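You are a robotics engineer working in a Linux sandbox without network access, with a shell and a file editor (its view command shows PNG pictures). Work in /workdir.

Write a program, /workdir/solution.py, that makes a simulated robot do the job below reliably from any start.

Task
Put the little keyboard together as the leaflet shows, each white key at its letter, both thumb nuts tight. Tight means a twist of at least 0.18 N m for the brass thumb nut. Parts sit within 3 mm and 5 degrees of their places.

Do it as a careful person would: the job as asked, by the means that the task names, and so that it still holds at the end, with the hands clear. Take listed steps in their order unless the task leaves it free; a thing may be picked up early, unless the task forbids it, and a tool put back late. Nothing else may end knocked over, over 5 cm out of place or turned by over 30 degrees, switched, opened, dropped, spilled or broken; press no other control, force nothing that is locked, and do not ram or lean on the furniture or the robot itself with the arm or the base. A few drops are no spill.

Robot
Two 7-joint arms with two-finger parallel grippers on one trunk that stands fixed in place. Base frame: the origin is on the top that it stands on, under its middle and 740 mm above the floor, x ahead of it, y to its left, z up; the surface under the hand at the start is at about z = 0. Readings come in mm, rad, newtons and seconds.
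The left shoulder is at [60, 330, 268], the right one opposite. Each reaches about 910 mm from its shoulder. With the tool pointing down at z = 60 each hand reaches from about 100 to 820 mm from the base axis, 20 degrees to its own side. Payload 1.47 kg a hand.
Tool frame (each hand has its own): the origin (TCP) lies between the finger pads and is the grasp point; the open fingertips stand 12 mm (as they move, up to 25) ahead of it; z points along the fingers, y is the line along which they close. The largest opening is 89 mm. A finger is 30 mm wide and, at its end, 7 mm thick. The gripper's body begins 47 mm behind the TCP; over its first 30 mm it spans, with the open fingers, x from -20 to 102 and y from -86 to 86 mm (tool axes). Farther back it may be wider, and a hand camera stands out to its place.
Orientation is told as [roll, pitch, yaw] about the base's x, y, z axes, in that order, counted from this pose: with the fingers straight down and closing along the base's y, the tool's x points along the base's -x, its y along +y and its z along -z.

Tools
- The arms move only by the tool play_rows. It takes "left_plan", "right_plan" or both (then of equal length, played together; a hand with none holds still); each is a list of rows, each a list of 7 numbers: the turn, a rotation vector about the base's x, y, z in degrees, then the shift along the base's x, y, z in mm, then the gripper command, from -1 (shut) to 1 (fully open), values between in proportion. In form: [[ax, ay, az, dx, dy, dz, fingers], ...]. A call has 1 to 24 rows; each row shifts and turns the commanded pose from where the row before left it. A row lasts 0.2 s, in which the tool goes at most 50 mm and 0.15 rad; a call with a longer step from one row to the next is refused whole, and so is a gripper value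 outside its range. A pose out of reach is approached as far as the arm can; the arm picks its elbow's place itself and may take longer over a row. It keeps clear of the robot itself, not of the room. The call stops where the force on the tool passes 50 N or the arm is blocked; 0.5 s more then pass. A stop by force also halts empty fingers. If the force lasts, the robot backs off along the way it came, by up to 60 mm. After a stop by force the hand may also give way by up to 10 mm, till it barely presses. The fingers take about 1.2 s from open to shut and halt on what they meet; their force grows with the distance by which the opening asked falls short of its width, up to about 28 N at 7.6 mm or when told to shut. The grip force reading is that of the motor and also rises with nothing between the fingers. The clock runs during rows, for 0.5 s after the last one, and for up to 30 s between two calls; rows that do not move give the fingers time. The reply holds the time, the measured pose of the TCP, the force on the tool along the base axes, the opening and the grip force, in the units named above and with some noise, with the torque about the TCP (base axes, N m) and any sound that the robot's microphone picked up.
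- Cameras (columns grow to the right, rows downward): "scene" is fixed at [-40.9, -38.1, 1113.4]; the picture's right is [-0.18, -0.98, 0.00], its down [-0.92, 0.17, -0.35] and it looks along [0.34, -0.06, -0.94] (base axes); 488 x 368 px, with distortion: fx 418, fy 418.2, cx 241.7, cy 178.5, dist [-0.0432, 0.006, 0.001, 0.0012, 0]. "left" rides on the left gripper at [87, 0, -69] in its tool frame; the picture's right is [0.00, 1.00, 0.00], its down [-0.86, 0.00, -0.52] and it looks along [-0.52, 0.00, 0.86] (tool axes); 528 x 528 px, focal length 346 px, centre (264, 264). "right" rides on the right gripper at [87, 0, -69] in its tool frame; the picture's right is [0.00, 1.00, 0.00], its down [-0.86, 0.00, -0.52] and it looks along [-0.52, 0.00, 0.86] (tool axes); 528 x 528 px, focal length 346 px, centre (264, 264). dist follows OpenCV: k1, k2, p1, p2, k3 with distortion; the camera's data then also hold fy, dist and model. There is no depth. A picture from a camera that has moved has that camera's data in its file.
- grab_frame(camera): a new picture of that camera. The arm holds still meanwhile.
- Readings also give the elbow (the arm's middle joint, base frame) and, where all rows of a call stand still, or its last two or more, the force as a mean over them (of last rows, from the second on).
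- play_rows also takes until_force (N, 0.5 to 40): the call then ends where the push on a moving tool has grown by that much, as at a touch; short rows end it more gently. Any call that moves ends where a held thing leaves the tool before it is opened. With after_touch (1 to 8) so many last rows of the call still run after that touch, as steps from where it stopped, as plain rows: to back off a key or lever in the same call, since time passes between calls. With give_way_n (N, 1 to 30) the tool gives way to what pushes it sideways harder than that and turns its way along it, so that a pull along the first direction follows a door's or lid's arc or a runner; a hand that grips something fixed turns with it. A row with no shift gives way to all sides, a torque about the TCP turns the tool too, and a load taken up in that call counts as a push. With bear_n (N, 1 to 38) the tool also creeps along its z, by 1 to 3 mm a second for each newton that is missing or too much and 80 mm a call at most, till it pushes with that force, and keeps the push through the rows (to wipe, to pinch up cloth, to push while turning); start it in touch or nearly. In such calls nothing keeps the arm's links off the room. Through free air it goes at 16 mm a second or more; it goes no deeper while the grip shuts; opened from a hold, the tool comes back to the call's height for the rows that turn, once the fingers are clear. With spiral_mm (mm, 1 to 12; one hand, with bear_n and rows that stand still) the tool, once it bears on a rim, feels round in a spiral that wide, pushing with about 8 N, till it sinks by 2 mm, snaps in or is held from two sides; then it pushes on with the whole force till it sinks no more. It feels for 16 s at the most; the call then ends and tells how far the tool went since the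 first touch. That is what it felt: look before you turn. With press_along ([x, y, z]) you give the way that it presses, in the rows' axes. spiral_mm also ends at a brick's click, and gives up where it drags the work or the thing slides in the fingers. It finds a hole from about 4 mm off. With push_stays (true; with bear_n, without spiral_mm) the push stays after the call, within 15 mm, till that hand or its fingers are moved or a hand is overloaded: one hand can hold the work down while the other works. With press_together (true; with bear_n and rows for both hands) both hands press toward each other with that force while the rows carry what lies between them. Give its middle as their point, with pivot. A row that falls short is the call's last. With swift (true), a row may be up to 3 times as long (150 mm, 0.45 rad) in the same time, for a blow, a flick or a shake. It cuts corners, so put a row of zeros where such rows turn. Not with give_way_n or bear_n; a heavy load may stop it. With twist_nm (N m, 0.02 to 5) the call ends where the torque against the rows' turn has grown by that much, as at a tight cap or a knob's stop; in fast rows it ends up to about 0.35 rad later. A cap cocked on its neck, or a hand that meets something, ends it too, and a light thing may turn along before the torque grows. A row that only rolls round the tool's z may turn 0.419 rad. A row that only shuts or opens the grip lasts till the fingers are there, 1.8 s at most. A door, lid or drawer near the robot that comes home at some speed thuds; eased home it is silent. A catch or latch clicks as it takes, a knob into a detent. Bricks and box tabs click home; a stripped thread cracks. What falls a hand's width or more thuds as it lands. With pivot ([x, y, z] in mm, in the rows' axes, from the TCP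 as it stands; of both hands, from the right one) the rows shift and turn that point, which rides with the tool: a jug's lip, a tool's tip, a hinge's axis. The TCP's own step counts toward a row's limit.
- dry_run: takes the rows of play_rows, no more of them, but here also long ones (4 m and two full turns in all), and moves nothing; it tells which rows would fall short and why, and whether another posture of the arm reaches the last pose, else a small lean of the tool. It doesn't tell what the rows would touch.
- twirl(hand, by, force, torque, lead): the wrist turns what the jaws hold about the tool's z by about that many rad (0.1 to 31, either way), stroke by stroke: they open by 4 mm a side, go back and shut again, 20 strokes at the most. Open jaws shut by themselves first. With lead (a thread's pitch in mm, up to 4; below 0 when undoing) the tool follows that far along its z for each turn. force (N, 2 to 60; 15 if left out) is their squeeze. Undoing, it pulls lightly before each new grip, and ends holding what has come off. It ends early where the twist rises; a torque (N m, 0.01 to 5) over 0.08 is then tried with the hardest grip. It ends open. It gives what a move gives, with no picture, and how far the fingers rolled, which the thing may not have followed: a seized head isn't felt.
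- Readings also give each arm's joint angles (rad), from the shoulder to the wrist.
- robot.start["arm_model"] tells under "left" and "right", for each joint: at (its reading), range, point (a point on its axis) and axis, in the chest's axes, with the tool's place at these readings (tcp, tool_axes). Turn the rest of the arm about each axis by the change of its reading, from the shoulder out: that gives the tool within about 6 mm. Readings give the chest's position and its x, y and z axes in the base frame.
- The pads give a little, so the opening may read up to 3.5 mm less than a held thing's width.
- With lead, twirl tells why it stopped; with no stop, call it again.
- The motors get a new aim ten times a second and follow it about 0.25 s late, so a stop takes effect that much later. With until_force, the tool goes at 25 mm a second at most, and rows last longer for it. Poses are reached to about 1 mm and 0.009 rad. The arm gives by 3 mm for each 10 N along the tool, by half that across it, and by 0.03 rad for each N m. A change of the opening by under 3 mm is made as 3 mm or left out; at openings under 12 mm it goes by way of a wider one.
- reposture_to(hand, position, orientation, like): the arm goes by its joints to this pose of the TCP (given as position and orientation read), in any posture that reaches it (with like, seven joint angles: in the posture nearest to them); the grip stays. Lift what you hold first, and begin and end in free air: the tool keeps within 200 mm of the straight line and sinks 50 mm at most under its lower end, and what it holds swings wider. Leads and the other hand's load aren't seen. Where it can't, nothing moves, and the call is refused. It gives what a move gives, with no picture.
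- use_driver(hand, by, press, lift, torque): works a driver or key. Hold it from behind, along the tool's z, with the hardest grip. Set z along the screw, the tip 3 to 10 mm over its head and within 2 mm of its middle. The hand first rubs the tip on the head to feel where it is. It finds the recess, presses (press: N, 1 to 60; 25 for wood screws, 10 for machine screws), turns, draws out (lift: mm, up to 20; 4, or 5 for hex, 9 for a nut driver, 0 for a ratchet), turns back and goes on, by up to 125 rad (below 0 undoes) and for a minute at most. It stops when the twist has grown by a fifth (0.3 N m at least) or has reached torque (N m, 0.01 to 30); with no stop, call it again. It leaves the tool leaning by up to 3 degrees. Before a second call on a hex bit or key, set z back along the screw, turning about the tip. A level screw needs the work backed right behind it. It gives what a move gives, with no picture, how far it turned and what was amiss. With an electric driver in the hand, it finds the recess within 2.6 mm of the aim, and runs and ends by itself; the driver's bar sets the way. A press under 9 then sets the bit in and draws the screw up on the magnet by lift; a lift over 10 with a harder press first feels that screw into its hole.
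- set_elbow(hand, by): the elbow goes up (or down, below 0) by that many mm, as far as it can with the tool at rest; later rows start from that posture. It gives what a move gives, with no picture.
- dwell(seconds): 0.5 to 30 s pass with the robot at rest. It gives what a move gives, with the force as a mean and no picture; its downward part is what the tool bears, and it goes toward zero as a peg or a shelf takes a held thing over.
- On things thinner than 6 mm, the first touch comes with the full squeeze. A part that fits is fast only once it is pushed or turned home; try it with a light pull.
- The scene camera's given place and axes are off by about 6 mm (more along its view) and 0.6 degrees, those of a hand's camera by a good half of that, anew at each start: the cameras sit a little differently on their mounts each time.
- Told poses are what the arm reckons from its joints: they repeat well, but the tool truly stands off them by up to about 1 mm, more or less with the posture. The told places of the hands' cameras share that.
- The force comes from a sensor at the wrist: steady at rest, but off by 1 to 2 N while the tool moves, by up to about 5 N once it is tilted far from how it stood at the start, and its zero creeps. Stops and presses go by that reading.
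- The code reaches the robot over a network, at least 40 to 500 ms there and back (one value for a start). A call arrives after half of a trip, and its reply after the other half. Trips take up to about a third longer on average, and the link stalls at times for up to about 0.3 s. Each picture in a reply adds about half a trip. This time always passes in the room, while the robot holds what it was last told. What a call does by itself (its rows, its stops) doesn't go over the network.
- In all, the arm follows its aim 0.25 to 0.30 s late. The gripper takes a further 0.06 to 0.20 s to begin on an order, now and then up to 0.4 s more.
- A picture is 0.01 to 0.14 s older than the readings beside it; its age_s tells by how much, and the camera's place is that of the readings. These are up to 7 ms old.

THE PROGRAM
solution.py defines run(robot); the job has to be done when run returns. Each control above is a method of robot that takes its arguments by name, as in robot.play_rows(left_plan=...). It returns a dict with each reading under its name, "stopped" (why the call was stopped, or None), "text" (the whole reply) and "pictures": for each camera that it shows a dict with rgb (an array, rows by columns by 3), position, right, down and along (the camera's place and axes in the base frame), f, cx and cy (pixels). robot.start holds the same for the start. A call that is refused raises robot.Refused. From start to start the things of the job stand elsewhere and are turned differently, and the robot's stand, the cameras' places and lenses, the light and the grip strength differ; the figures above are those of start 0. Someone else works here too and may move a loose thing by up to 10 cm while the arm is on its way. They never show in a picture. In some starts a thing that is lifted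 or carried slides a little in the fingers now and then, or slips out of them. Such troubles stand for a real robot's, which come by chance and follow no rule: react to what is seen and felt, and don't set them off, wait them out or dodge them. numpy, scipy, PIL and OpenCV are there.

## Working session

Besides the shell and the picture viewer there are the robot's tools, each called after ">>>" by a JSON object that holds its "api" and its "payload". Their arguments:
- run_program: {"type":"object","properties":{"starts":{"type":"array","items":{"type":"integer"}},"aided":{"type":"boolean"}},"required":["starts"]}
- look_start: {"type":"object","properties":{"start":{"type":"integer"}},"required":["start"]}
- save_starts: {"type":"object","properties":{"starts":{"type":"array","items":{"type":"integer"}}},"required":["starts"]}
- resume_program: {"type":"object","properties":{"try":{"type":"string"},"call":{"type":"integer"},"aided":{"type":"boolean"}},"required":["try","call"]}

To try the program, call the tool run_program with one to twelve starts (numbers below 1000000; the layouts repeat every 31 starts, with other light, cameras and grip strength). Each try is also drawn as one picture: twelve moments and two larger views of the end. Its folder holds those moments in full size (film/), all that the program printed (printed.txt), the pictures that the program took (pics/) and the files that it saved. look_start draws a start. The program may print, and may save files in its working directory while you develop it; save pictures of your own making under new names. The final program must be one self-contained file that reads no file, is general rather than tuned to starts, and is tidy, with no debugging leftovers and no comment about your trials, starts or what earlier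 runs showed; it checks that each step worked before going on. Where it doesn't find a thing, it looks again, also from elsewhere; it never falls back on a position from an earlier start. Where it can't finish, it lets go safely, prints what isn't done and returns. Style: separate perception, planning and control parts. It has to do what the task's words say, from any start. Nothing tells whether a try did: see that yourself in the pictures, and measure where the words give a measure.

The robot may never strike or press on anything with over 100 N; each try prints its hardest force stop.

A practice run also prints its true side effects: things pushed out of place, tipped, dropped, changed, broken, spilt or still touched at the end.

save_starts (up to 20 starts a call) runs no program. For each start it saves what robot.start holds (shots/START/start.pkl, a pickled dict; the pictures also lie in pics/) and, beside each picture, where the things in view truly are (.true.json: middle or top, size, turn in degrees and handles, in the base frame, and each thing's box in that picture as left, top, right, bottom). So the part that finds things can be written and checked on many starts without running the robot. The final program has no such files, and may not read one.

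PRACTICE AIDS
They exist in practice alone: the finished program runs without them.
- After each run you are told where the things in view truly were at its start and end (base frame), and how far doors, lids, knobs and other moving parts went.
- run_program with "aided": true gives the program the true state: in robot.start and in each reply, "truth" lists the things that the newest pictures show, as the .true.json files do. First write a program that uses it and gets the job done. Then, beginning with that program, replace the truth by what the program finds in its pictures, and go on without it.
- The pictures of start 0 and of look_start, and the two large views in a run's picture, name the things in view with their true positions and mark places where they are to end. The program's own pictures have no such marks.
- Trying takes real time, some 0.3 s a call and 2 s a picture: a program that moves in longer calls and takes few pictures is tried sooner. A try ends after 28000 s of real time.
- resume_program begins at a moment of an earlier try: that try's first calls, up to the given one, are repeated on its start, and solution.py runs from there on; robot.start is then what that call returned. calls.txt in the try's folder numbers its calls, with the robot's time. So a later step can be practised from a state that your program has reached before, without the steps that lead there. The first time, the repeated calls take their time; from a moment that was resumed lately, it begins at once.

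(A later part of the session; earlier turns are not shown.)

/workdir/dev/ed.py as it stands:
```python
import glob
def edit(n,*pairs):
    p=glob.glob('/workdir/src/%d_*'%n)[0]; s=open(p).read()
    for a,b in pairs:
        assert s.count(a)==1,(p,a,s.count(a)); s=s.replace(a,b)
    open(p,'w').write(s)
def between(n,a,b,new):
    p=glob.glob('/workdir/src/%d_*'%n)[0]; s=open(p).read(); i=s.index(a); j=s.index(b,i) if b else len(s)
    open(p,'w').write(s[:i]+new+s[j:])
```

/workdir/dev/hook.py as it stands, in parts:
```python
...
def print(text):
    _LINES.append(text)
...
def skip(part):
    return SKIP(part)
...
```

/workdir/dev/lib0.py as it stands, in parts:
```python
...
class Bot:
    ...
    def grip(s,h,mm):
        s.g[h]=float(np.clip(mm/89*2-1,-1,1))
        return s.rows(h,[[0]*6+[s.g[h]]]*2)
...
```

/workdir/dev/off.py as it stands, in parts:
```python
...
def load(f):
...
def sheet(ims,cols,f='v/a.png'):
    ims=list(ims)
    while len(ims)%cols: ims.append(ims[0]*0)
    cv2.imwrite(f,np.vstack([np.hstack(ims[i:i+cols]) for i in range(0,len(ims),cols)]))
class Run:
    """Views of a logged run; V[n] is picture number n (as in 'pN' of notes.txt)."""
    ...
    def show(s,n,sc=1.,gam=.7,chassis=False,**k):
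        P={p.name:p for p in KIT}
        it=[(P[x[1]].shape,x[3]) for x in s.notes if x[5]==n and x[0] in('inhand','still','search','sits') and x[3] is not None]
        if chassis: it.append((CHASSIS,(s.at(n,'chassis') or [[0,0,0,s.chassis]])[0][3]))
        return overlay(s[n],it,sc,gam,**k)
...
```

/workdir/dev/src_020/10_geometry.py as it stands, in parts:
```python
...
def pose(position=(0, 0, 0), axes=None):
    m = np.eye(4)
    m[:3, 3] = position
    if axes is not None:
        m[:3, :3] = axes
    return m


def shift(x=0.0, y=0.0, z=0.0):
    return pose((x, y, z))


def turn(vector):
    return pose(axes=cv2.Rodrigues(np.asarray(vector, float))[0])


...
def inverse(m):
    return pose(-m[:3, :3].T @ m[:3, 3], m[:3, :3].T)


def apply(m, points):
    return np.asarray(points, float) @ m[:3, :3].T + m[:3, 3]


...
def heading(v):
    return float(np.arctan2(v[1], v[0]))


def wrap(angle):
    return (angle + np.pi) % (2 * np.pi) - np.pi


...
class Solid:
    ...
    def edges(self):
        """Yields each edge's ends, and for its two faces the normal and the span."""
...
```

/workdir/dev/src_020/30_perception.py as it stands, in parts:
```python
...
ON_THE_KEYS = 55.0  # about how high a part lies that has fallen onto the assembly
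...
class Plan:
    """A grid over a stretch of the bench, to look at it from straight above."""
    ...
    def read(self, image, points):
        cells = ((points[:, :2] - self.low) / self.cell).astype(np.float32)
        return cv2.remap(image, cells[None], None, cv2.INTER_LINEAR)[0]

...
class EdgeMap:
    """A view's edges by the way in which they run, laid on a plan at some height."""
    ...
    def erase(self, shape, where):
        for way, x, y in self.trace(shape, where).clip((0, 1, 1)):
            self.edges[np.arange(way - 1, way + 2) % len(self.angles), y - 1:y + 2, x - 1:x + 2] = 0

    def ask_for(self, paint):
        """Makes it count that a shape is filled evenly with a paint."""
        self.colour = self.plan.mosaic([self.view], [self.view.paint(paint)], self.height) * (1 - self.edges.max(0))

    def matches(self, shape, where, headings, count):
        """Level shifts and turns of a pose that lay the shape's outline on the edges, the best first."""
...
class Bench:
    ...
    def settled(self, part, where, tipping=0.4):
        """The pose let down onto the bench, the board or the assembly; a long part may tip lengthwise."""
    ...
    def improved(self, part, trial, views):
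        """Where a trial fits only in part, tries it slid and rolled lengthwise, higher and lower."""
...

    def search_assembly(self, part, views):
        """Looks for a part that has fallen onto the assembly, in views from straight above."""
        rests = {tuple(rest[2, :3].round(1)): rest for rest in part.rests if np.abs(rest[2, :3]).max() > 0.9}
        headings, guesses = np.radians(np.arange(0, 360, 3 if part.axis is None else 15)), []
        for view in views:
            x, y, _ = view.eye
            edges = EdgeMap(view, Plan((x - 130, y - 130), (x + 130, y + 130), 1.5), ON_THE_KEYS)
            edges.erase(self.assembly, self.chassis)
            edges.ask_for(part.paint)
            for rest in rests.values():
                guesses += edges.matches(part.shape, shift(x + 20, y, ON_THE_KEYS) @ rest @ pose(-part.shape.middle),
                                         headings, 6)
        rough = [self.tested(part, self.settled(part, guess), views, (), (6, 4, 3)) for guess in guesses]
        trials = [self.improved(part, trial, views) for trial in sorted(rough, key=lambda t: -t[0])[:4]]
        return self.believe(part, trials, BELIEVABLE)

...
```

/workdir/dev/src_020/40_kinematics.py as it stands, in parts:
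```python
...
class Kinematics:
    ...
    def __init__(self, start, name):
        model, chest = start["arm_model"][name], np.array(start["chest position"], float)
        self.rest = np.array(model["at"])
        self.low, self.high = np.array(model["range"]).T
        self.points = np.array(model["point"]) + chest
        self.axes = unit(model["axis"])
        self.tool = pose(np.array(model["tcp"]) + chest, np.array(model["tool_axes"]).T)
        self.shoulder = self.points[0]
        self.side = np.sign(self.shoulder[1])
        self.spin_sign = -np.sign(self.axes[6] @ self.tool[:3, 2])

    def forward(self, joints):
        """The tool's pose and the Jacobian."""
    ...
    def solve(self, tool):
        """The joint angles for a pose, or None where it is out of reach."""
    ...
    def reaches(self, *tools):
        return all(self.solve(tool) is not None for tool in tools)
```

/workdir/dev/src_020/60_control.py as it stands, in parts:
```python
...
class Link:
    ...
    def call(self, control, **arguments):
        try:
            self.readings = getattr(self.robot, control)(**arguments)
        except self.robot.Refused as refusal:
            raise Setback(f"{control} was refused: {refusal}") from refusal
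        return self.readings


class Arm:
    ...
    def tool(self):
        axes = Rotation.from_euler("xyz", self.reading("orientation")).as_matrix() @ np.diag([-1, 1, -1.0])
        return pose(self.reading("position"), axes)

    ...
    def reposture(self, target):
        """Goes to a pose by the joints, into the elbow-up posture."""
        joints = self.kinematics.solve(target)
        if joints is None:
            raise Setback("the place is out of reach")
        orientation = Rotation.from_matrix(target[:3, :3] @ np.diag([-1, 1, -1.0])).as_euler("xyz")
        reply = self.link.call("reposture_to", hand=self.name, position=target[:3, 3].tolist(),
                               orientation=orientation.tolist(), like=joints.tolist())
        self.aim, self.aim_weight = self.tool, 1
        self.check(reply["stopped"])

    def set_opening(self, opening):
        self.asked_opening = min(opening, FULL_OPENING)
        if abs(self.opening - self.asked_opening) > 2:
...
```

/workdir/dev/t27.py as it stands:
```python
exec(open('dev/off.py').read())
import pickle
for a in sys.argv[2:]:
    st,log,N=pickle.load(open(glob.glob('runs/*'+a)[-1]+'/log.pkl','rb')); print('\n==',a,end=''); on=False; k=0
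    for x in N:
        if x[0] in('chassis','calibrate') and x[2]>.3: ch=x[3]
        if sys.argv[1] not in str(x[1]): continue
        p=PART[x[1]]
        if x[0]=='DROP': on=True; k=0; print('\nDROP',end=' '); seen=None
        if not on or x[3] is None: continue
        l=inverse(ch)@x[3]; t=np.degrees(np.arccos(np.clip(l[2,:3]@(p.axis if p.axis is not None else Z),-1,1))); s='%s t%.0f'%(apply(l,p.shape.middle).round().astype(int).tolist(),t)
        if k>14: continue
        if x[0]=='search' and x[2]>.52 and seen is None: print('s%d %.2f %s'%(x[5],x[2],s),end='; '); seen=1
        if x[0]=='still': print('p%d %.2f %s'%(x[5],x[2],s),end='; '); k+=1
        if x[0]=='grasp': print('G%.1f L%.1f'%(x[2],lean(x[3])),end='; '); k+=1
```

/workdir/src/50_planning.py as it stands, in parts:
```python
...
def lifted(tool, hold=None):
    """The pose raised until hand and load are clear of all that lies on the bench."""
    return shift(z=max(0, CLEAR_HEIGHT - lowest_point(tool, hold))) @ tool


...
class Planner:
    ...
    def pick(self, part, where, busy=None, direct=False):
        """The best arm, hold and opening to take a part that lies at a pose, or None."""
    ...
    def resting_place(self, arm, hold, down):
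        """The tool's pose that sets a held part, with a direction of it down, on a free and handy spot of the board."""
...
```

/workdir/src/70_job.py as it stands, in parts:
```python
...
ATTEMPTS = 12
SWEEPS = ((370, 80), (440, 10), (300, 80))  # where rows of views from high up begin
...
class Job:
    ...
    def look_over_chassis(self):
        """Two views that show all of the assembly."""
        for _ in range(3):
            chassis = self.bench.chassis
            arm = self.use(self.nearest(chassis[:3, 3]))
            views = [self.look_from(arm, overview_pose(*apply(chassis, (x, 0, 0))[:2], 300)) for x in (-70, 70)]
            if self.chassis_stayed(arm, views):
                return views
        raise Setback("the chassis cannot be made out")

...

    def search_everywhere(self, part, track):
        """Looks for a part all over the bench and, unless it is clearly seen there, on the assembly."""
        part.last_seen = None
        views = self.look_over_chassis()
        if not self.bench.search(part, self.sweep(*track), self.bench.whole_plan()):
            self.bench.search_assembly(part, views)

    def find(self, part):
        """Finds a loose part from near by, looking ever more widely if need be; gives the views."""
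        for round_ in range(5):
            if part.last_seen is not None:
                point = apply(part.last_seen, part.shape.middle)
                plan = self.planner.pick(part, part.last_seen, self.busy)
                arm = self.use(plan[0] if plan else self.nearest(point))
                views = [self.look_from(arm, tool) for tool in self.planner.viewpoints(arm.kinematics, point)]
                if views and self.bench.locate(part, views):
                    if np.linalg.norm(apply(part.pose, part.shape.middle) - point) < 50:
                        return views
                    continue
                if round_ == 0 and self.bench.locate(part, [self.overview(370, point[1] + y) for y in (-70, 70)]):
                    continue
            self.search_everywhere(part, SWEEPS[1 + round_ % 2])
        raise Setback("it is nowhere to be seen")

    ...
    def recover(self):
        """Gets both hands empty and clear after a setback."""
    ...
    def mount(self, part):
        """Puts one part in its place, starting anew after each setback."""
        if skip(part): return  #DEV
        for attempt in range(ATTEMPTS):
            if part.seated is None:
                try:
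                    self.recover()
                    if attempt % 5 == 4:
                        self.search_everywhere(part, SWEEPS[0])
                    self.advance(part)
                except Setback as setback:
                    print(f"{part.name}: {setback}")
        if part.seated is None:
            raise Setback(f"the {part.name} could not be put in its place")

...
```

```bash
cd /workdir; cat > /tmp/a.py <<'E'
exec(open('dev/off.py').read())
R=Run('021_start1177')
sheet([R.show(n,.8) for n in (126,127,132,133,208,210)],3)
E
python3 /tmp/a.py; sed -n 1,200p src/30_perception.py
```

```text
# =============================================================================
# Perception
# =============================================================================

# For each paint: the middle and spread of log(red / green) and log(blue / green), and its brightness.
PAINTS = {
    "white": ((0.0, 0.0), (0.11, 0.12), (85, 300)),
    "grey": ((0.0, 0.03), (0.11, 0.12), (55, 300)),
    "black": ((0.07, 0.0), (0.16, 0.2), (-20, 70)),
    "red": ((0.75, -0.12), (0.45, 0.28), (15, 300)),
    "orange": ((0.68, -1.0), (0.35, 0.6), (40, 300)),
    "brass": ((0.16, -0.85), (0.24, 0.52), (50, 300)),
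    "mat": ((-0.24, -0.14), (0.17, 0.16), (20, 200)),
}
PALEST = {"B": 0.5, "C'": 0.4}  # the share of its label's saturation that a sticker keeps in glare, if not 0.55
IVORY = np.array([1.04, 1.0, 0.93], np.float32)
ON_THE_KEYS = 55.0  # about how high a part lies that has fallen onto the assembly
GLINT = 0.4  # how much a bright colourless spot counts as shiny black

# How far a fit may shift and turn a thing that lies flat, is kept level, is left free, or sits in its seat.
FLAT_SLACK = (10, 10, 0.1, 1e-4, 1e-4, 0.1)
LEVEL_SLACK = (20, 20, 0.2, 0.005, 0.005, 0.5)
LOOSE_SLACK = (20, 20, 4, 0.15, 0.15, 0.5)
SEAT_SLACK = (1, 1, 1, 0.02, 0.02, 0.02)

# How much of a thing's outline the views must bear out.
CERTAIN, BELIEVABLE, CHASSIS_SEEN = 0.74, 0.52, 0.55
CLUTTER = 0.1  # how much more, among the many edges of the assembly


class Camera:
    """What is learnt about one hand camera: how it sits on its mount, and how it shows colours."""

    def __init__(self):
        self.told_place, self.mount = None, np.eye(4)
        self.gains = np.ones(3, np.float32)
        self.letter_hues = self.letter_saturations = None


class View:
    """One picture of a hand camera."""

    def __init__(self, picture, camera, tool, opening):
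        self.camera, self.opening = camera, opening
        self.image = np.asarray(picture["rgb"], np.float32)
        self.focal = picture["f"]
        self.centre = np.array([picture["cx"], picture["cy"]]) - 0.5
        u, _, vt = np.linalg.svd(np.c_[picture["right"], picture["down"], picture["along"]])
        self.told = pose(picture["position"], u @ vt)
        if camera.told_place is None:
            camera.told_place = inverse(tool) @ self.told
        self.tool = self.told @ inverse(camera.told_place)
        self.size = np.array(self.image.shape[1::-1])
        self.refresh()

    def refresh(self):
        """Takes over what is now known of the camera."""
        self.pose = self.told @ self.camera.mount
        self.eye = self.pose[:3, 3]
        self.paints = {}
        hand = self.silhouette(finger_solids(round(self.opening)), self.tool)
        hand[-30:] = 1
        self.clear = 1 - cv2.dilate(hand, np.ones((5, 5), np.uint8))

    def balanced(self):
        return cv2.GaussianBlur(self.image, (0, 0), 0.8) * self.camera.gains

    def paint(self, name):
        """How much each pixel looks like a paint, or like the sticker of a letter."""
        if name not in self.paints:
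            likeness = self.like_sticker(name) if name in WHITE_LANES else self.like_paint(name)
            if name == "black":
                likeness = np.maximum(likeness, GLINT * self.paint("grey"))
            self.paints[name] = likeness.astype(np.float32)
        return self.paints[name]

    def like_paint(self, name):
        middle, spread, (darkest, brightest) = PAINTS[name]
        colours = self.balanced()
        chroma = np.log((colours[..., ::2] + 8) / (colours[..., 1:2] + 8))
        chroma[self.image.min(2) > 235] = 0
        light = colours.mean(2)
        return (np.clip(np.minimum(light - darkest, brightest - light) / 20 + 0.5, 0, 1)
                / (1 + (((chroma - middle) / spread) ** 2).sum(2) ** 3))

    def like_sticker(self, letter):
        """Goes by the nearest hue on the chassis' label; pink whose red is clipped would come out violet."""
        hue, saturation, value = cv2.split(cv2.cvtColor(self.balanced(), cv2.COLOR_RGB2HSV))
        red, green, blue = cv2.split(cv2.GaussianBlur(self.image, (0, 0), 0.8))
        hue[(hue > 270) & (hue < 320) & (red > 225) & (red - blue > (red - green) / 3)] = 320
        index = list(WHITE_LANES).index(letter)
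        off = np.abs(wrap(np.radians(hue[..., None] - self.camera.letter_hues)))
        return ((off.argmin(2) == index) & (off[..., index] < 0.4) & (value > 80) & (self.image.min(2) < 240)
                & (saturation > PALEST.get(letter, 0.55) * self.camera.letter_saturations[index]))

    def scale(self, point):
        """Pixels for each mm at a point."""
        return self.focal / max(np.linalg.norm(point - self.eye), 60)

    def local(self, points):
        return (points - self.eye) @ self.pose[:3, :3]

    def project(self, points):
        local = self.local(points)
        return self.centre + self.focal * local[..., :2] / np.maximum(local[..., 2:], 1)

    def silhouette(self, solids, where):
        mask = np.zeros(self.image.shape[:2], np.uint8)
        for solid in solids:
            corners = np.clip(self.project(apply(where, solid.corners)), -4000, 4000)
            cv2.fillConvexPoly(mask, cv2.convexHull(np.round(corners).astype(np.int32)), 1)
        return mask

    def shows(self, points, obstacles=()):
        """Which points lie in the picture, hidden by neither fingers nor obstacles."""
        pixels = np.round(self.project(points)).astype(int)
        seen = ((pixels > 3) & (pixels < self.size - 4)).all(-1)
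        seen[seen] = self.clear[pixels[seen][:, 1], pixels[seen][:, 0]] > 0
        for body, where in obstacles:
            if seen.any():
                back = inverse(where)
                starts = apply(back, points[seen])
                seen[seen] = body.leaves(starts, apply(back, self.eye) - starts) == 0
        return seen

    def sample(self, image, points):
        pixels = self.project(points).astype(np.float32)
        values = cv2.remap(image, pixels if pixels.ndim == 3 else pixels[None], None, cv2.INTER_LINEAR)
        return values if pixels.ndim == 3 else values[0]


class Edges:
    """Points on the edges of a thing, as they fall in one view."""

    def __init__(self, view, points, tangents, where):
        self.view, self.points, self.tangents = view, apply(where, points), tangents @ where[:3, :3].T
        self.pixels = view.project(self.points)
        self.along = unit(view.project(self.points + self.tangents) - self.pixels)
        self.normals = self.along[:, ::-1] * (1, -1)

    def __len__(self):
        return len(self.points)

    def profiles(self, image, offsets):
        grid = self.pixels[:, None] + offsets[:, None] * self.normals[:, None]
        return sum(cv2.remap(image, (grid + k * self.along[:, None]).astype(np.float32), None,
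                             cv2.INTER_CUBIC, borderMode=cv2.BORDER_REPLICATE)
                   for k in (-1.5, -0.5, 0.5, 1.5)) / 4

    def find_edges(self, reach):
        """For each point, the offset in pixels of the likeliest edge and its contrast."""
        offsets = np.arange(-reach - 1.5, reach + 1.6, 0.5)
        profile = self.profiles(self.view.image, offsets)
        slope = np.linalg.norm(profile[:, 2:] - profile[:, :-2], axis=2)
        before, here, after = slope[:, :-2], slope[:, 1:-1], slope[:, 2:]
        contrast = here / (np.abs(profile[:, 2:-2].mean(2)) + 25)
        peak = (here >= before) & (here > after) & (contrast > 0.05)
        merit = peak * np.sqrt(contrast) * np.exp(-(offsets[2:-2] / reach) ** 2)
        place = offsets[2:-2] + 0.25 * (before - after) / np.minimum(before - 2 * here + after, -1e-6)
        best = np.arange(len(self)), merit.argmax(1)
        return place[best] * peak[best], contrast[best] * peak[best]

    def gradients(self):
        """How far each point moves across its edge, in pixels, for 1 mm along the base axes."""
        local = self.view.local(self.points)
        depth = -(self.normals * local[:, :2]).sum(1) / local[:, 2]
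        return (np.c_[self.normals, depth] * self.view.focal / local[:, 2:]) @ self.view.pose[:3, :3].T


class Outline(Edges):
    """The edges of a shape that one view should show."""

    def __init__(self, view, shape, where, obstacles=()):
        sight = apply(inverse(where), view.eye) - shape.points
        facing = np.einsum("nkj,nj->nk", shape.normals, sight) > 0
        rim = facing[:, 0] != facing[:, 1]
        index = np.flatnonzero(rim | (facing.all(1) & shape.sharp))
        edges = Edges(view, shape.points[index], shape.tangents[index], where)
        spans = view.project(apply(where, shape.points[index, None] + shape.spans[index])) - edges.pixels[:, None]
        keep = rim[index] | (np.abs(np.einsum("nkj,nj->nk", spans, edges.normals)).min(1) > 3)
        keep[keep] = view.shows(edges.points[keep], [(shape, where), *obstacles])
        index = index[keep]
        super().__init__(view, shape.points[index], shape.tangents[index], where)
        self.weights = np.where((rim | shape.marked)[index], 1, 0.4)


def robust_step(jacobian, offsets, weights, scale, stiffness, pull):
    """The step that explains most offsets, drawn towards pull by a stiffness matrix."""
    step = np.zeros(jacobian.shape[1])
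    for widen in (3, 2, 1.5, 1, 1, 1):
        w = weights / (1 + ((offsets - jacobian @ step) / (scale * widen)) ** 2)
        step = np.linalg.solve(jacobian.T @ (jacobian * w[:, None]) + stiffness,
                               jacobian.T @ (w * offsets) + stiffness @ pull)
    return step


def fit(shape, where, views, obstacles, slack, reaches, axes=np.eye(3)):
    """Moves a shape onto the edges in the views, looking for them within shrinking reaches (mm).
```

View /workdir/v/a.png

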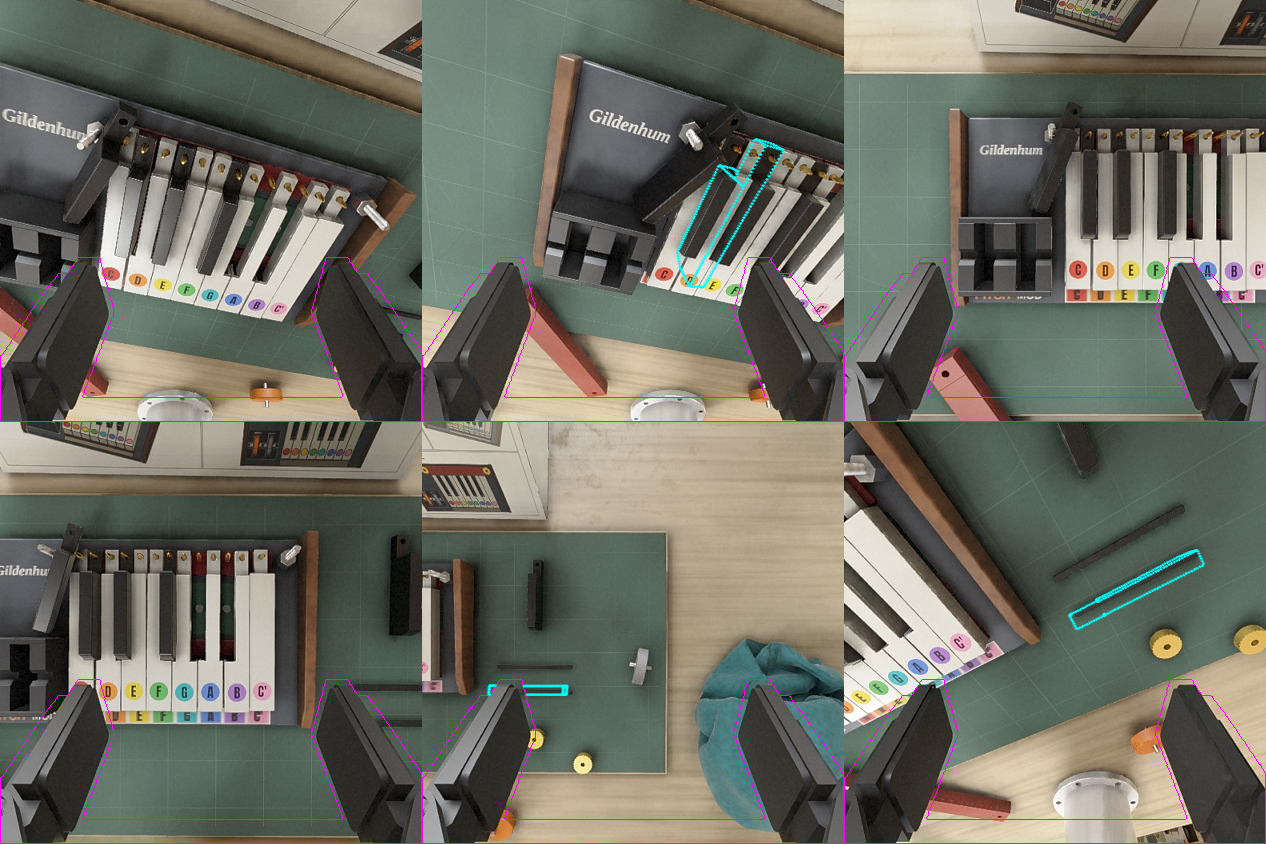

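```bash
cd /workdir; cat > /tmp/a.py <<'E'
exec(open('dev/off.py').read())
R=Run('021_start1177'); b,P=R.bench(131); p=b.by['black key 4']; p.pose=p.last_seen=None
V=[R[132],R[133]]
T0=b.tested; log=[]
def tested(part,g,*a):
    r=T0(part,g,*a)
    if a[2]==(6,4,3): log.append((r[0],g,r[1]))
    return r
b.tested=tested
d=lambda w:'%s y%.0f ax%s'%(apply(w,p.shape.middle).round(),np.degrees(heading(w[:3,1])),w[2,:3].round(2))
b.search_assembly(p,V)
for i,(s,g,w) in enumerate(sorted(log,key=lambda l:-l[0])):
    near=np.linalg.norm(apply(w,p.shape.middle)[:2]-(491,-181))<25
    if i<6 or near: print(i,round(s,2),near,d(g),'->',d(w), (lambda t:'imp %.2f %s'%(t[0],d(t[1])))(b.improved(p,(s,w),V)) if near else '')
for tip in (.3,.45):
  for roll in (-.5,0,.5):
    g=shift(491,-181,50)@turn(Z*np.radians(-109))@turn(X*tip)@turn(Y*roll)@pose(-p.shape.middle)
    for vs in (V,[R[126],R[127]]):
        t=T0(p,g,vs,(),(5,4,3,2,1)); print(tip,roll,round(t[0],2),d(t[1]),end=' | ')
    print()
E
python3 /tmp/a.py; sed -n 200,245p src/30_perception.py; python3 dev/t27.py "nut 1" 021_start1149 021_start1166 | awk '/^==/{if(l)print l; print; l=""; next}{l=$0}END{print l}' | cut -c1-520
```

```text
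0 0.48 False [ 515. -302.   45.] y-90 ax[-1.  0.  0.] -> [ 513. -300.   48.] y-91 ax[-0.98  0.05 -0.17] 
1 0.48 False [ 515. -290.   45.] y90 ax[ 1.  0. -0.] -> [ 513. -288.   46.] y90 ax[ 0.99  0.01 -0.11] 
2 0.43 False [ 515. -351.   45.] y90 ax[ 1.    0.01 -0.  ] -> [ 514. -354.   44.] y90 ax[ 0.98 -0.02 -0.18] 
3 0.39 True [ 515. -172.   45.] y-93 ax[-0.96  0.27  0.  ] -> [ 512. -174.   51.] y-93 ax[-0.97  0.14  0.2 ] imp 0.47 [ 512. -175.   50.] y-91 ax[-0.97  0.06  0.24]
4 0.35 False [ 378. -138.   67.] y90 ax[ 1.  0. -0.] -> [ 384. -137.   70.] y90 ax[ 0.89 -0.   -0.45] 
5 0.34 False [ 417. -126.   67.] y-90 ax[ 1.    0.01 -0.  ] -> [ 419. -124.   67.] y-90 ax[ 0.99 -0.11 -0.13] 
12 0.27 True [ 516. -184.   48.] y-90 ax[-0.95  0.31  0.  ] -> [ 513. -184.   53.] y-91 ax[-0.92  0.32  0.2 ] imp 0.47 [ 512. -174.   53.] y-88 ax[-0.93 -0.11 -0.35]
0.3 -0.5 0.35 [ 490. -181.   49.] y-20 ax[0.31 0.34 0.89] | 0.3 -0.5 0.36 [ 492. -182.   49.] y-17 ax[0.46 0.32 0.83] | 
0.3 0 0.39 [ 490. -183.   51.] y-16 ax[0.01 0.23 0.97] | 0.3 0 0.55 [ 490. -182.   50.] y-21 ax[-0.23  0.22  0.95] | 
0.3 0.5 0.66 [ 491. -181.   50.] y-23 ax[-0.37  0.21  0.91] | 0.3 0.5 0.71 [ 491. -181.   51.] y-23 ax[-0.36  0.2   0.91] | 
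0.45 -0.5 0.36 [ 490. -181.   50.] y-19 ax[0.42 0.41 0.81] | 0.45 -0.5 0.36 [ 491. -182.   52.] y-18 ax[0.42 0.4  0.82] | 
0.45 0 0.34 [ 489. -182.   49.] y-14 ax[0.21 0.33 0.92] | 0.45 0 0.16 [ 492. -183.   47.] y-18 ax[0.04 0.54 0.84] | 
0.45 0.5 0.21 [ 490. -179.   46.] y-23 ax[-0.43  0.51  0.75] | 0.45 0.5 0.48 [ 491. -181.   52.] y-21 ax[-0.36  0.27  0.89] | 
    """Moves a shape onto the edges in the views, looking for them within shrinking reaches (mm).

    slack tells how far it may well shift along and turn about the given axes.
    """
    frame = np.kron(np.eye(2), axes)
    stiffness = frame @ np.diag(3 / np.array(slack) ** 2) @ frame.T
    start = centred = where @ pose(shape.middle)
    for reach in reaches:
        rows, offsets, weights, spans = [], [], [], []
        for view in views:
            outline = Outline(view, shape, where, obstacles)
            if len(outline) < 10:
                continue
            spans.append(max(2.0, reach * view.scale(outline.points.mean(0))))
            offset, contrast = outline.find_edges(spans[-1])
            g = outline.gradients()
            rows.append(np.c_[g, np.cross(outline.points - centred[:3, 3], g)])
            offsets.append(offset)
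            weights.append(np.minimum(contrast / 0.2, 1) * outline.weights)
        if not rows:
            break
        centred = nudged(centred, robust_step(np.vstack(rows), np.concatenate(offsets), np.concatenate(weights),
                                              np.mean(spans) / 4, stiffness, difference(start, centred)))
        where = centred @ pose(-shape.middle)
    return where


def support(shape, where, views, obstacles):
    """The share of the shape's visible edges that the views bear out; rare directions count for more."""
    found, sought = 0.0, 5.0
    for view in views:
        outline = Outline(view, shape, where, obstacles)
        if len(outline):
            tolerance = 0.6 + 0.3 * view.scale(outline.points.mean(0))
            offset, contrast = outline.find_edges(2 * tolerance)
            usual = np.cov(np.r_[outline.normals, -outline.normals].T, bias=True) + 0.03 * np.eye(2)
            weights = outline.weights * (outline.normals @ np.linalg.inv(usual) * outline.normals).sum(1) / 2
            found += weights @ (np.minimum(contrast / 0.11, 1) ** 2 / (1 + (offset / tolerance) ** 4))
            sought += weights.sum()
    return found / sought


def best_of(trials):
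    """The most believable of some (belief, pose) pairs."""
    return max(trials, key=lambda trial: trial[0], default=(0, None))

== 021_start1149
DROP s285 0.68 [142, 19, 22] t8; p288 0.69 [141, 18, 23] t0; 
== 021_start1166
DROP s404 0.52 [139, 25, 38] t2; p407 0.53 [141, 24, 36] t35; G0.0 L0.1; 
```

```bash
cd /workdir; for s in 1149 1166; do n=$(grep -n "DROP thumb" runs/021_start$s/notes.txt | tail -1| cut -d: -f1); tail -n +$n runs/021_start$s/notes.txt | grep -v chassis | head -34 | cut -c1-90 | sed 's/thumb nut 1//'; echo; done
cat > /tmp/a.py <<'E'
exec(open('dev/off.py').read())
R=Run('021_start1149'); Q=Run('021_start1166'); c=np.array([462,9,40.])
sheet([R.show(n,2,around=(c,320)) for n in (288,len(R.pics)-2,len(R.pics)-1)]+[Q.show(n,2,around=(c,320)) for n in (406,407,409)],3)
E
python3 /tmp/a.py
```

```text
  #911 p271 DROP  4.07 [449.1, 3.0, 107.2] yaw 59.9 tilt 0.3
  #919 p273 search  0.46 [447.1, 9.0, 47.0] yaw -92.1 tilt 76.3
  #919 p273 search thumb nut 2 0.27 [598.1, 106.9, 12.2] yaw -88.1 tilt 94.2
  #926 p275 search  0.41 [446.4, 8.7, 47.0] yaw -157.9 tilt 23.2
  #948 p285 search  0.35 [591.3, 253.6, 23.9] yaw -91.1 tilt 103.6
  #948 p285 search  0.68 [464.1, 8.9, 32.4] yaw -4.6 tilt 7.8
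  #952 p287 search  0.67 [463.1, 9.9, 33.4] yaw -4.5 tilt 4.2
  #956 p288 still  0.69 [463.2, 10.0, 33.2] yaw -14.3 tilt 0.0
  #957 stopped: stopped in row 7 (left hand): the force on the tool changed by as much
: the fingers did not get it
  #964 p290 search  0.69 [463.0, 9.1, 33.3] yaw 10.3 tilt 5.3
: no hand can take it where it lies
  #968 p292 search  0.27 [597.7, 105.4, 13.0] yaw -88.0 tilt 94.7
  #974 p294 search  0.20 [588.3, 60.1, 18.9] yaw 91.5 tilt 78.9
  #996 p304 search  0.27 [593.6, 258.3, 14.5] yaw 89.0 tilt 83.1
  #996 p304 search  0.63 [463.0, 11.0, 44.4] yaw -157.3 tilt 13.6
  #1000 p306 search  0.39 [468.3, 9.6, 42.5] yaw 3.7 tilt 8.5
  #1020 p315 search  0.00 [172.0, -434.0, 7.8] yaw 0.0 tilt 0.0
  #1020 p315 search  0.65 [462.9, 11.9, 47.7] yaw -157.8 tilt 13.7
  #1024 p317 search  0.26 [598.0, 103.1, 12.8] yaw -87.7 tilt 91.0
  #1046 p327 search  0.30 [594.7, 62.7, 12.4] yaw 91.5 tilt 83.0
  #1046 p327 search  0.60 [462.9, 11.1, 46.3] yaw -165.0 tilt 17.7
  #1050 p329 search  0.40 [471.1, 7.0, 48.4] yaw 175.6 tilt 11.5
  #1070 p338 search  0.30 [173.4, -490.8, 12.8] yaw -85.4 tilt 91.2
  #1070 p338 search  0.71 [436.2, 8.8, 39.1] yaw 84.8 tilt 143.2
  #1074 p340 search  0.77 [436.7, 9.0, 39.3] yaw 86.4 tilt 142.8
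: no hand can take it where it lies
  #1078 p342 search  0.67 [462.9, 9.2, 33.0] yaw 27.1 tilt 5.0
  #1098 p351 search  0.24 [596.9, 257.5, 14.1] yaw -87.9 tilt 103.6
  #1098 p351 search  0.73 [463.4, 9.9, 40.8] yaw -147.2 tilt 12.8
  #1102 p353 search  0.70 [463.5, 9.1, 34.0] yaw -148.8 tilt 3.3
: no hand can take it where it lies
  #1106 p355 search  0.75 [436.2, 9.2, 38.6] yaw 87.3 tilt 143.0
  #1109 stopped: stopped in row 15 (left hand): the force on the tool changed by as muc

  #1243 p400 DROP  6.65 [495.3, 11.2, 107.5] yaw -150.2 tilt 0.3
  #1251 p402 search  0.39 [470.3, 5.0, 50.2] yaw 85.0 tilt 9.9
  #1257 p404 search  0.52 [469.7, 9.9, 49.7] yaw -141.5 tilt 1.8
  #1261 p406 search  0.58 [469.6, 8.1, 48.1] yaw 173.3 tilt 33.7
  #1261 p406 search thumb nut 2 0.00 [223.7, -132.1, 13.8] yaw 0.0 tilt 0.0
  #1265 p407 still  0.53 [469.3, 8.0, 47.7] yaw 170.8 tilt 34.7
  #1267 stopped: stopped in row 2 (left hand): the held thing left the tool; the comman
  #1267 p407 grasp  0.00 [469.2, 8.4, 78.0] yaw -99.1 tilt 174.9
: the fingers did not get it
  #1275 p409 search  0.62 [462.3, 7.3, 34.2] yaw 101.0 tilt 35.6
: no hand can take it where it lies
  #1279 p411 search  0.24 [600.2, 123.6, 14.0] yaw -88.1 tilt 85.6
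  #1285 p413 search  0.30 [591.0, -35.2, 22.5] yaw -92.9 tilt 109.7
  #1307 p423 search  0.32 [592.9, 309.9, 23.5] yaw -89.5 tilt 103.7
  #1307 p423 search  0.53 [463.0, 10.0, 49.7] yaw 146.8 tilt 17.1
  #1311 p425 search  0.23 [600.4, 100.3, 13.3] yaw -83.3 tilt 88.7
  #1331 p434 search  0.00 [172.0, -446.0, 7.8] yaw 0.0 tilt 0.0
  #1331 p434 search  0.58 [463.1, 10.6, 51.3] yaw 149.7 tilt 16.2
  #1335 p436 search  0.49 [469.6, 7.3, 46.3] yaw 92.7 tilt 28.2
  #1357 p446 search  0.35 [592.3, 266.0, 25.2] yaw -91.2 tilt 103.6
  #1357 p446 search  0.52 [463.3, 10.4, 50.7] yaw 146.2 tilt 15.1
  #1361 p448 search  0.20 [602.8, 81.5, 19.4] yaw 111.0 tilt 170.0
  #1381 p457 search  0.00 [174.0, -446.0, 7.8] yaw 0.0 tilt 0.0
  #1381 p457 search  0.60 [462.4, 11.0, 52.3] yaw 109.2 tilt 30.5
  #1385 p459 search  0.21 [600.1, 98.2, 13.8] yaw -85.5 tilt 87.9
  #1407 p469 search  0.34 [593.0, 269.9, 23.4] yaw -91.3 tilt 103.0
  #1407 p469 search  0.55 [462.2, 11.0, 53.1] yaw 111.3 tilt 31.5
: it is nowhere to be seen
  #1411 p471 search  0.21 [462.6, 9.6, 56.3] yaw 106.6 tilt 33.9
  #1417 p473 search  0.50 [460.1, 9.7, 52.8] yaw 111.4 tilt 29.3
  #1439 p483 search  0.35 [592.6, 267.9, 24.5] yaw -91.0 tilt 102.4
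  #1439 p483 search  0.61 [462.2, 10.0, 49.1] yaw 106.5 tilt 33.4
  #1443 p485 search  0.26 [599.7, 129.5, 13.5] yaw -86.2 tilt 87.6
  #1463 p494 search  0.00 [172.0, -446.0, 7.8] yaw 0.0 tilt 0.0
```

View /workdir/v/a.png

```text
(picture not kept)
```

```bash
cd /workdir; cat > dev/t28.py <<'E'
exec(open('dev/off.py').read())
for d in sorted(glob.glob('runs/%s_*'%sys.argv[1])):
    st,log,N=pickle.load(open(d+'/log.pkl','rb')); ch=[x[3] for x in N if x[0]=='calibrate'][-1]
    f=lambda x:'%.2f %s t%.0f'%(x[2],apply(inverse(ch)@x[3],PART[x[1]].shape.middle).round().astype(int).tolist(),np.degrees(np.arccos(np.clip(x[3][2,2],-1,1))))
    for i,(c,a,r) in enumerate(log):
        if c!='play_rows' or a.get('until_force')!=10: continue
        h='left' if 'left_plan' in a else 'right'; s=np.array(a[h+'_plan']).sum(0)[3:6]
        if abs(s[2])>1 or r[h+'_opening']>3 or log[i-1][1].get('until_force')==10: continue
        S=[x for x in N if x[0]=='search' and x[3] is not None and x[2]>.5]
        be=[x for x in S if x[6]<=i][-1]; af=[x for x in S if x[6]>i and x[1]==be[1]][:1]
        print(d[-4:],i,be[1][-5:],f(be),'step',(s@ch[:3,:3]).round()[:2],'Fz',log[i-1][2][h+'_contact_force'][2],'stop' if r['stopped'] else '','->',af and f(af[0]))
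E
python3 dev/t28.py 020; python3 dev/t28.py 021
```

```text
1136 751 nut 1 0.83 [142, -12, 22] t179 step [ -0. -18.] Fz 2.5  -> 0.81 [142, -22, 22] t179
1136 901 nut 1 0.81 [-142, 7, 23] t180 step [17.  7.] Fz 2.2  -> 0.82 [-129, 12, 23] t179
1136 984 nut 1 0.82 [143, -10, 23] t179 step [ -0. -18.] Fz 3.8  -> 0.83 [143, -21, 23] t179
1136 1043 nut 1 0.81 [143, -21, 22] t179 step [ 0. 18.] Fz 2.4 stop -> 0.53 [139, -10, 22] t175
1136 1118 nut 1 0.82 [143, -18, 23] t179 step [ 0. 18.] Fz 2.5 stop -> 0.56 [141, -6, 28] t90
1138 895 nut 1 0.74 [145, -26, 24] t46 step [ -0. -18.] Fz 0.8  -> 0.74 [140, -26, 26] t17
1140 883 nut 1 0.78 [-134, 7, 22] t3 step [ 7. 17.] Fz 2.0 stop -> 0.77 [-136, 10, 21] t7
1140 960 nut 1 0.79 [-135, 9, 22] t3 step [13. 13.] Fz 1.8 stop -> 0.76 [-136, 11, 21] t7
1140 1022 nut 1 0.76 [142, 19, 22] t3 step [  0. -18.] Fz 2.1  -> 0.79 [142, 5, 27] t14
1143 951 nut 1 0.62 [142, -17, 23] t4 step [  0. -18.] Fz 4.3  -> 0.70 [142, -34, 28] t17
1143 1088 nut 1 0.65 [142, -35, 23] t4 step [  0. -18.] Fz 4.1  -> 0.63 [142, -52, 23] t5
1145 800 nut 1 0.62 [140, -15, 23] t4 step [ -0. -18.] Fz 3.0  -> 0.63 [140, -30, 23] t4
1149 527 key 5 0.74 [51, 149, 1] t53 step [-18.   0.] Fz 3.3  -> 0.73 [52, 149, 3] t46
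1149 1110 nut 1 0.75 [141, -9, 28] t143 step [  0. -72.] Fz -0.3  -> 0.75 [142, -7, 23] t179
1149 1186 nut 1 0.76 [142, -7, 22] t179 step [  0. -72.] Fz 2.3  -> 0.71 [140, -40, 30] t179
1149 1234 nut 1 0.64 [142, 20, 22] t6 step [  0. -18.] Fz 4.0  -> []
1162 878 nut 1 0.75 [140, 30, 24] t37 step [  0. -18.] Fz -0.7  -> 0.71 [138, 30, 30] t11
1162 916 nut 1 0.72 [142, -36, 22] t2 step [  0. -70.] Fz 7.3  -> 0.79 [140, -107, 13] t88
1166 1186 nut 1 0.63 [139, -21, 24] t15 step [  0. -72.] Fz 2.6  -> 0.89 [142, -101, 13] t69
1166 1711 nut 1 0.60 [142, 17, 25] t35 step [  0. -70.] Fz 1.6  -> 0.63 [141, 14, 32] t14
1166 2131 nut 1 0.62 [142, 13, 25] t28 step [ -0. -70.] Fz -1.8  -> 0.74 [143, 12, 29] t17
```

```bash
cd /workdir; cat > /tmp/a.py <<'E'
exec(open('dev/off.py').read())
R=Run('021_start1177'); b,P=R.bench(131); p=b.by['black key 4']; p.pose=p.last_seen=None
V=[R[132],R[133]]
d=lambda w:'%s y%.0f ax%s'%(apply(w,p.shape.middle).round(),np.degrees(heading(w[:3,1])),w[2,:3].round(2))
rests={tuple(rest[2, :3].round(1)): rest for rest in p.rests}
for view in V:
    x,y,_=view.eye; e=EdgeMap(view,Plan((x-130,y-130),(x+130,y+130),1.5),ON_THE_KEYS); e.erase(b.assembly,b.chassis); e.ask_for(p.paint)
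    for k,rest in rests.items():
      for roll in (0,.4,-.4):
        G=e.matches(p.shape,shift(x+20,y,ON_THE_KEYS)@rest@turn(Y*roll)@pose(-p.shape.middle),np.radians(np.arange(0,360,3)),30)
        for i,g in enumerate(G):
            if np.linalg.norm(apply(g,p.shape.middle)[:2]-(491,-181))<16 and abs(wrap(2*(heading(g[:3,1])+.38)))<.4:
                t=b.tested(p,b.settled(p,g),V,(),(6,4,3)); u=b.improved(p,t,V)
                print(view.n,np.array(k),roll,i,d(g),'%.2f -> %.2f'%(t[0],u[0]),d(u[1])); break
E
python3 /tmp/a.py
```

```text
132 [0. 0. 1.] 0 19 [ 491. -175.   55.] y156 ax[0. 0. 1.] 0.18 -> 0.18 [ 489. -175.   69.] y156 ax[ 0.05 -0.39  0.92]
132 [0. 0. 1.] 0.4 6 [ 491. -181.   55.] y-24 ax[-0.39  0.    0.92] 0.26 -> 0.67 [ 491. -181.   50.] y-23 ax[-0.37  0.21  0.91]
132 [0. 0. 1.] -0.4 19 [ 491. -180.   55.] y156 ax[0.39 0.   0.92] 0.16 -> 0.16 [ 488. -182.   71.] y157 ax[ 0.31 -0.36  0.88]
132 [-0.  0. -1.] 0 13 [ 489. -175.   55.] y156 ax[-0.  0. -1.] 0.16 -> 0.16 [ 487. -175.   70.] y155 ax[-0.06 -0.39 -0.92]
132 [-0.  0. -1.] -0.4 13 [ 492. -184.   55.] y-24 ax[-0.39  0.   -0.92] 0.26 -> 0.67 [ 491. -181.   50.] y-23 ax[-0.37  0.21  0.91]
```

```bash
cd /workdir; cat > /tmp/e.py <<'E'
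exec(open('dev/ed.py').read())
edit(30,('''    def search_assembly(self, part, views):
        """Looks for a part that has fallen onto the assembly, in views from straight above."""
        rests = {tuple(rest[2, :3].round(1)): rest for rest in part.rests if np.abs(rest[2, :3]).max() > 0.9}
''','''    def search_assembly(self, part, views, thorough):
        """Looks for a part that has fallen onto the assembly, in views from straight above."""
        rests = {tuple(rest[2, :3].round(1)): rest for rest in part.rests if np.abs(rest[2, :3]).max() > 0.9}
        rolls, count, followed = ((0, -0.4, 0.4), 9, 40) if thorough else ((0,), 6, 4)
'''),
('''            for rest in rests.values():
                guesses += edges.matches(part.shape, shift(x + 20, y, ON_THE_KEYS) @ rest @ pose(-part.shape.middle),
                                         headings, 6)
''','''            for rest, roll in itertools.product(rests.values(), rolls):
                lying = shift(x + 20, y, ON_THE_KEYS) @ turn(X * roll) @ rest @ pose(-part.shape.middle)
                guesses += edges.matches(part.shape, lying, headings, count)
'''),
('''        trials = [self.improved(part, trial, views) for trial in sorted(rough, key=lambda t: -t[0])[:4]]
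''','''        trials, places = [], []
        for trial in sorted(rough, key=lambda t: -t[0]):
            place = apply(trial[1], part.shape.middle)
            if len(trials) < followed and sum(np.linalg.norm(place - other) < 20 for other in places) < 3:
                trials.append(self.improved(part, trial, views))
                places.append(place)
'''))
edit(70,("def search_everywhere(self, part, track):","def search_everywhere(self, part, track, thorough=False):"),
("self.bench.search_assembly(part, views)","self.bench.search_assembly(part, views, thorough)"),
("self.search_everywhere(part, SWEEPS[1 + round_ % 2])","self.search_everywhere(part, SWEEPS[1 + round_ % 2], thorough=round_ == 2)"),
("self.search_everywhere(part, SWEEPS[0])","self.search_everywhere(part, SWEEPS[0], thorough=True)"),
("""        for _ in range(3):
            try:
                self.recover()""","""        for _ in range(ATTEMPTS):
            try:
                self.recover()"""))
edit(40,("""        self.spin_sign = -np.sign(self.axes[6] @ self.tool[:3, 2])
""","""        self.spin_sign = -np.sign(self.axes[6] @ self.tool[:3, 2])
        self.refused = []  # postures to which the robot has lately found no way
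"""),
("""        return all(self.solve(tool) is not None for tool in tools)
""","""        return all(joints is not None and sum(np.abs(joints - other).max() < 0.4 for other in self.refused) < 2
                   for joints in map(self.solve, tools))
"""))
edit(60,("""        reply = self.link.call("reposture_to", hand=self.name, position=target[:3, 3].tolist(),
                               orientation=orientation.tolist(), like=joints.tolist())
""","""        try:
            reply = self.link.call("reposture_to", hand=self.name, position=target[:3, 3].tolist(),
                                   orientation=orientation.tolist(), like=joints.tolist())
        except Setback:
            self.kinematics.refused.append(joints)
            raise
"""))
edit(70,("""        if skip(part): return  #DEV
""","""        if skip(part): return  #DEV
        for kinematics in self.arms:
            kinematics.refused.clear()
"""))
E
python3 /tmp/e.py
cat > /tmp/a.py <<'E'
exec(open('dev/off.py').read())
R=Run('021_start1177'); b,P=R.bench(131); p=b.by['black key 4']
for n in (132,143):
    p.pose=p.last_seen=None; t=time.time()
    print(b.search_assembly(p,[R[n],R[n+1]],True),p.belief,apply(p.last_seen,p.shape.middle).round(),time.time()-t,flush=True)
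R=Run('021_start1176'); b,P=R.bench(77); p=b.by['white key B']; a,h,o=P.pick(p,p.pose,P.arms[0]); p.pose=None
for k in range(4):
    T=P.resting_place(a,h,h.grip.along); j=a.solve(lifted(T,h)); print(T[:3,3].round(),j.round(2)); a.refused+=[j,j]
E
timeout 570 python3 /tmp/a.py
```

```text
True 0.5647987999027497 [ 512. -253.   51.] 41.827964305877686
True 0.5310125002883721 [ 518. -265.   61.] 41.01733875274658
[359. 481.  45.] [-0.47 -0.56  0.    3.    1.4   0.3  -1.76]
[299. 521.  45.] [-0.9  -0.67  0.    3.06  1.13  0.59 -1.82]
[459. 511.  45.] [-0.7   0.04  0.    2.38  0.95  0.91 -2.17]
[399. 431.  45.] [-0.27 -0.46  0.    2.92 -1.44  0.33  1.84]
```

```bash
cd /workdir; cat > /tmp/a.py <<'E'
exec(open('dev/off.py').read())
R=Run('021_start1177'); b,P=R.bench(131); p=b.by['black key 4']
T0=b.tested
def tested(part,g,*a):
    r=T0(part,g,*a)
    if a[2]==(6,4,3): log.append((r[0],g,r[1]))
    return r
b.tested=tested; I=b.improved
d=lambda w:'%s y%.0f ax%s'%(apply(w,p.shape.middle).round(),np.degrees(heading(w[:3,1])),w[2,:3].round(2))
for n in (132,143):
    log=[]; fol=[]; p.pose=p.last_seen=None; V=[R[n],R[n+1]]
    b.improved=lambda part,t,v:(fol.append(t[0]),t)[1]
    b.search_assembly(p,V,True); print(len(log),len(fol),round(min(fol),2))
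    for i,(s,g,w) in enumerate(sorted(log,key=lambda l:-l[0])):
        if np.linalg.norm(apply(g,p.shape.middle)[:2]-(491,-181))<20 and abs(wrap(2*(heading(g[:3,1])+.38)))<.4:
            print(i,round(s,2),d(g),'->',d(w),'%.2f'%I(p,(s,w),V)[0])
E
python3 /tmp/a.py
```

```text
216 40 0.31
110 0.26 [ 491. -181.   72.] y-24 ax[-0.36  0.39  0.85] -> [ 491. -182.   70.] y-24 ax[-0.33  0.41  0.85] 0.67
216 40 0.31
103 0.26 [ 492. -183.   72.] y-24 ax[-0.36  0.39  0.85] -> [ 490. -182.   69.] y-23 ax[-0.33  0.39  0.86] 0.69
```

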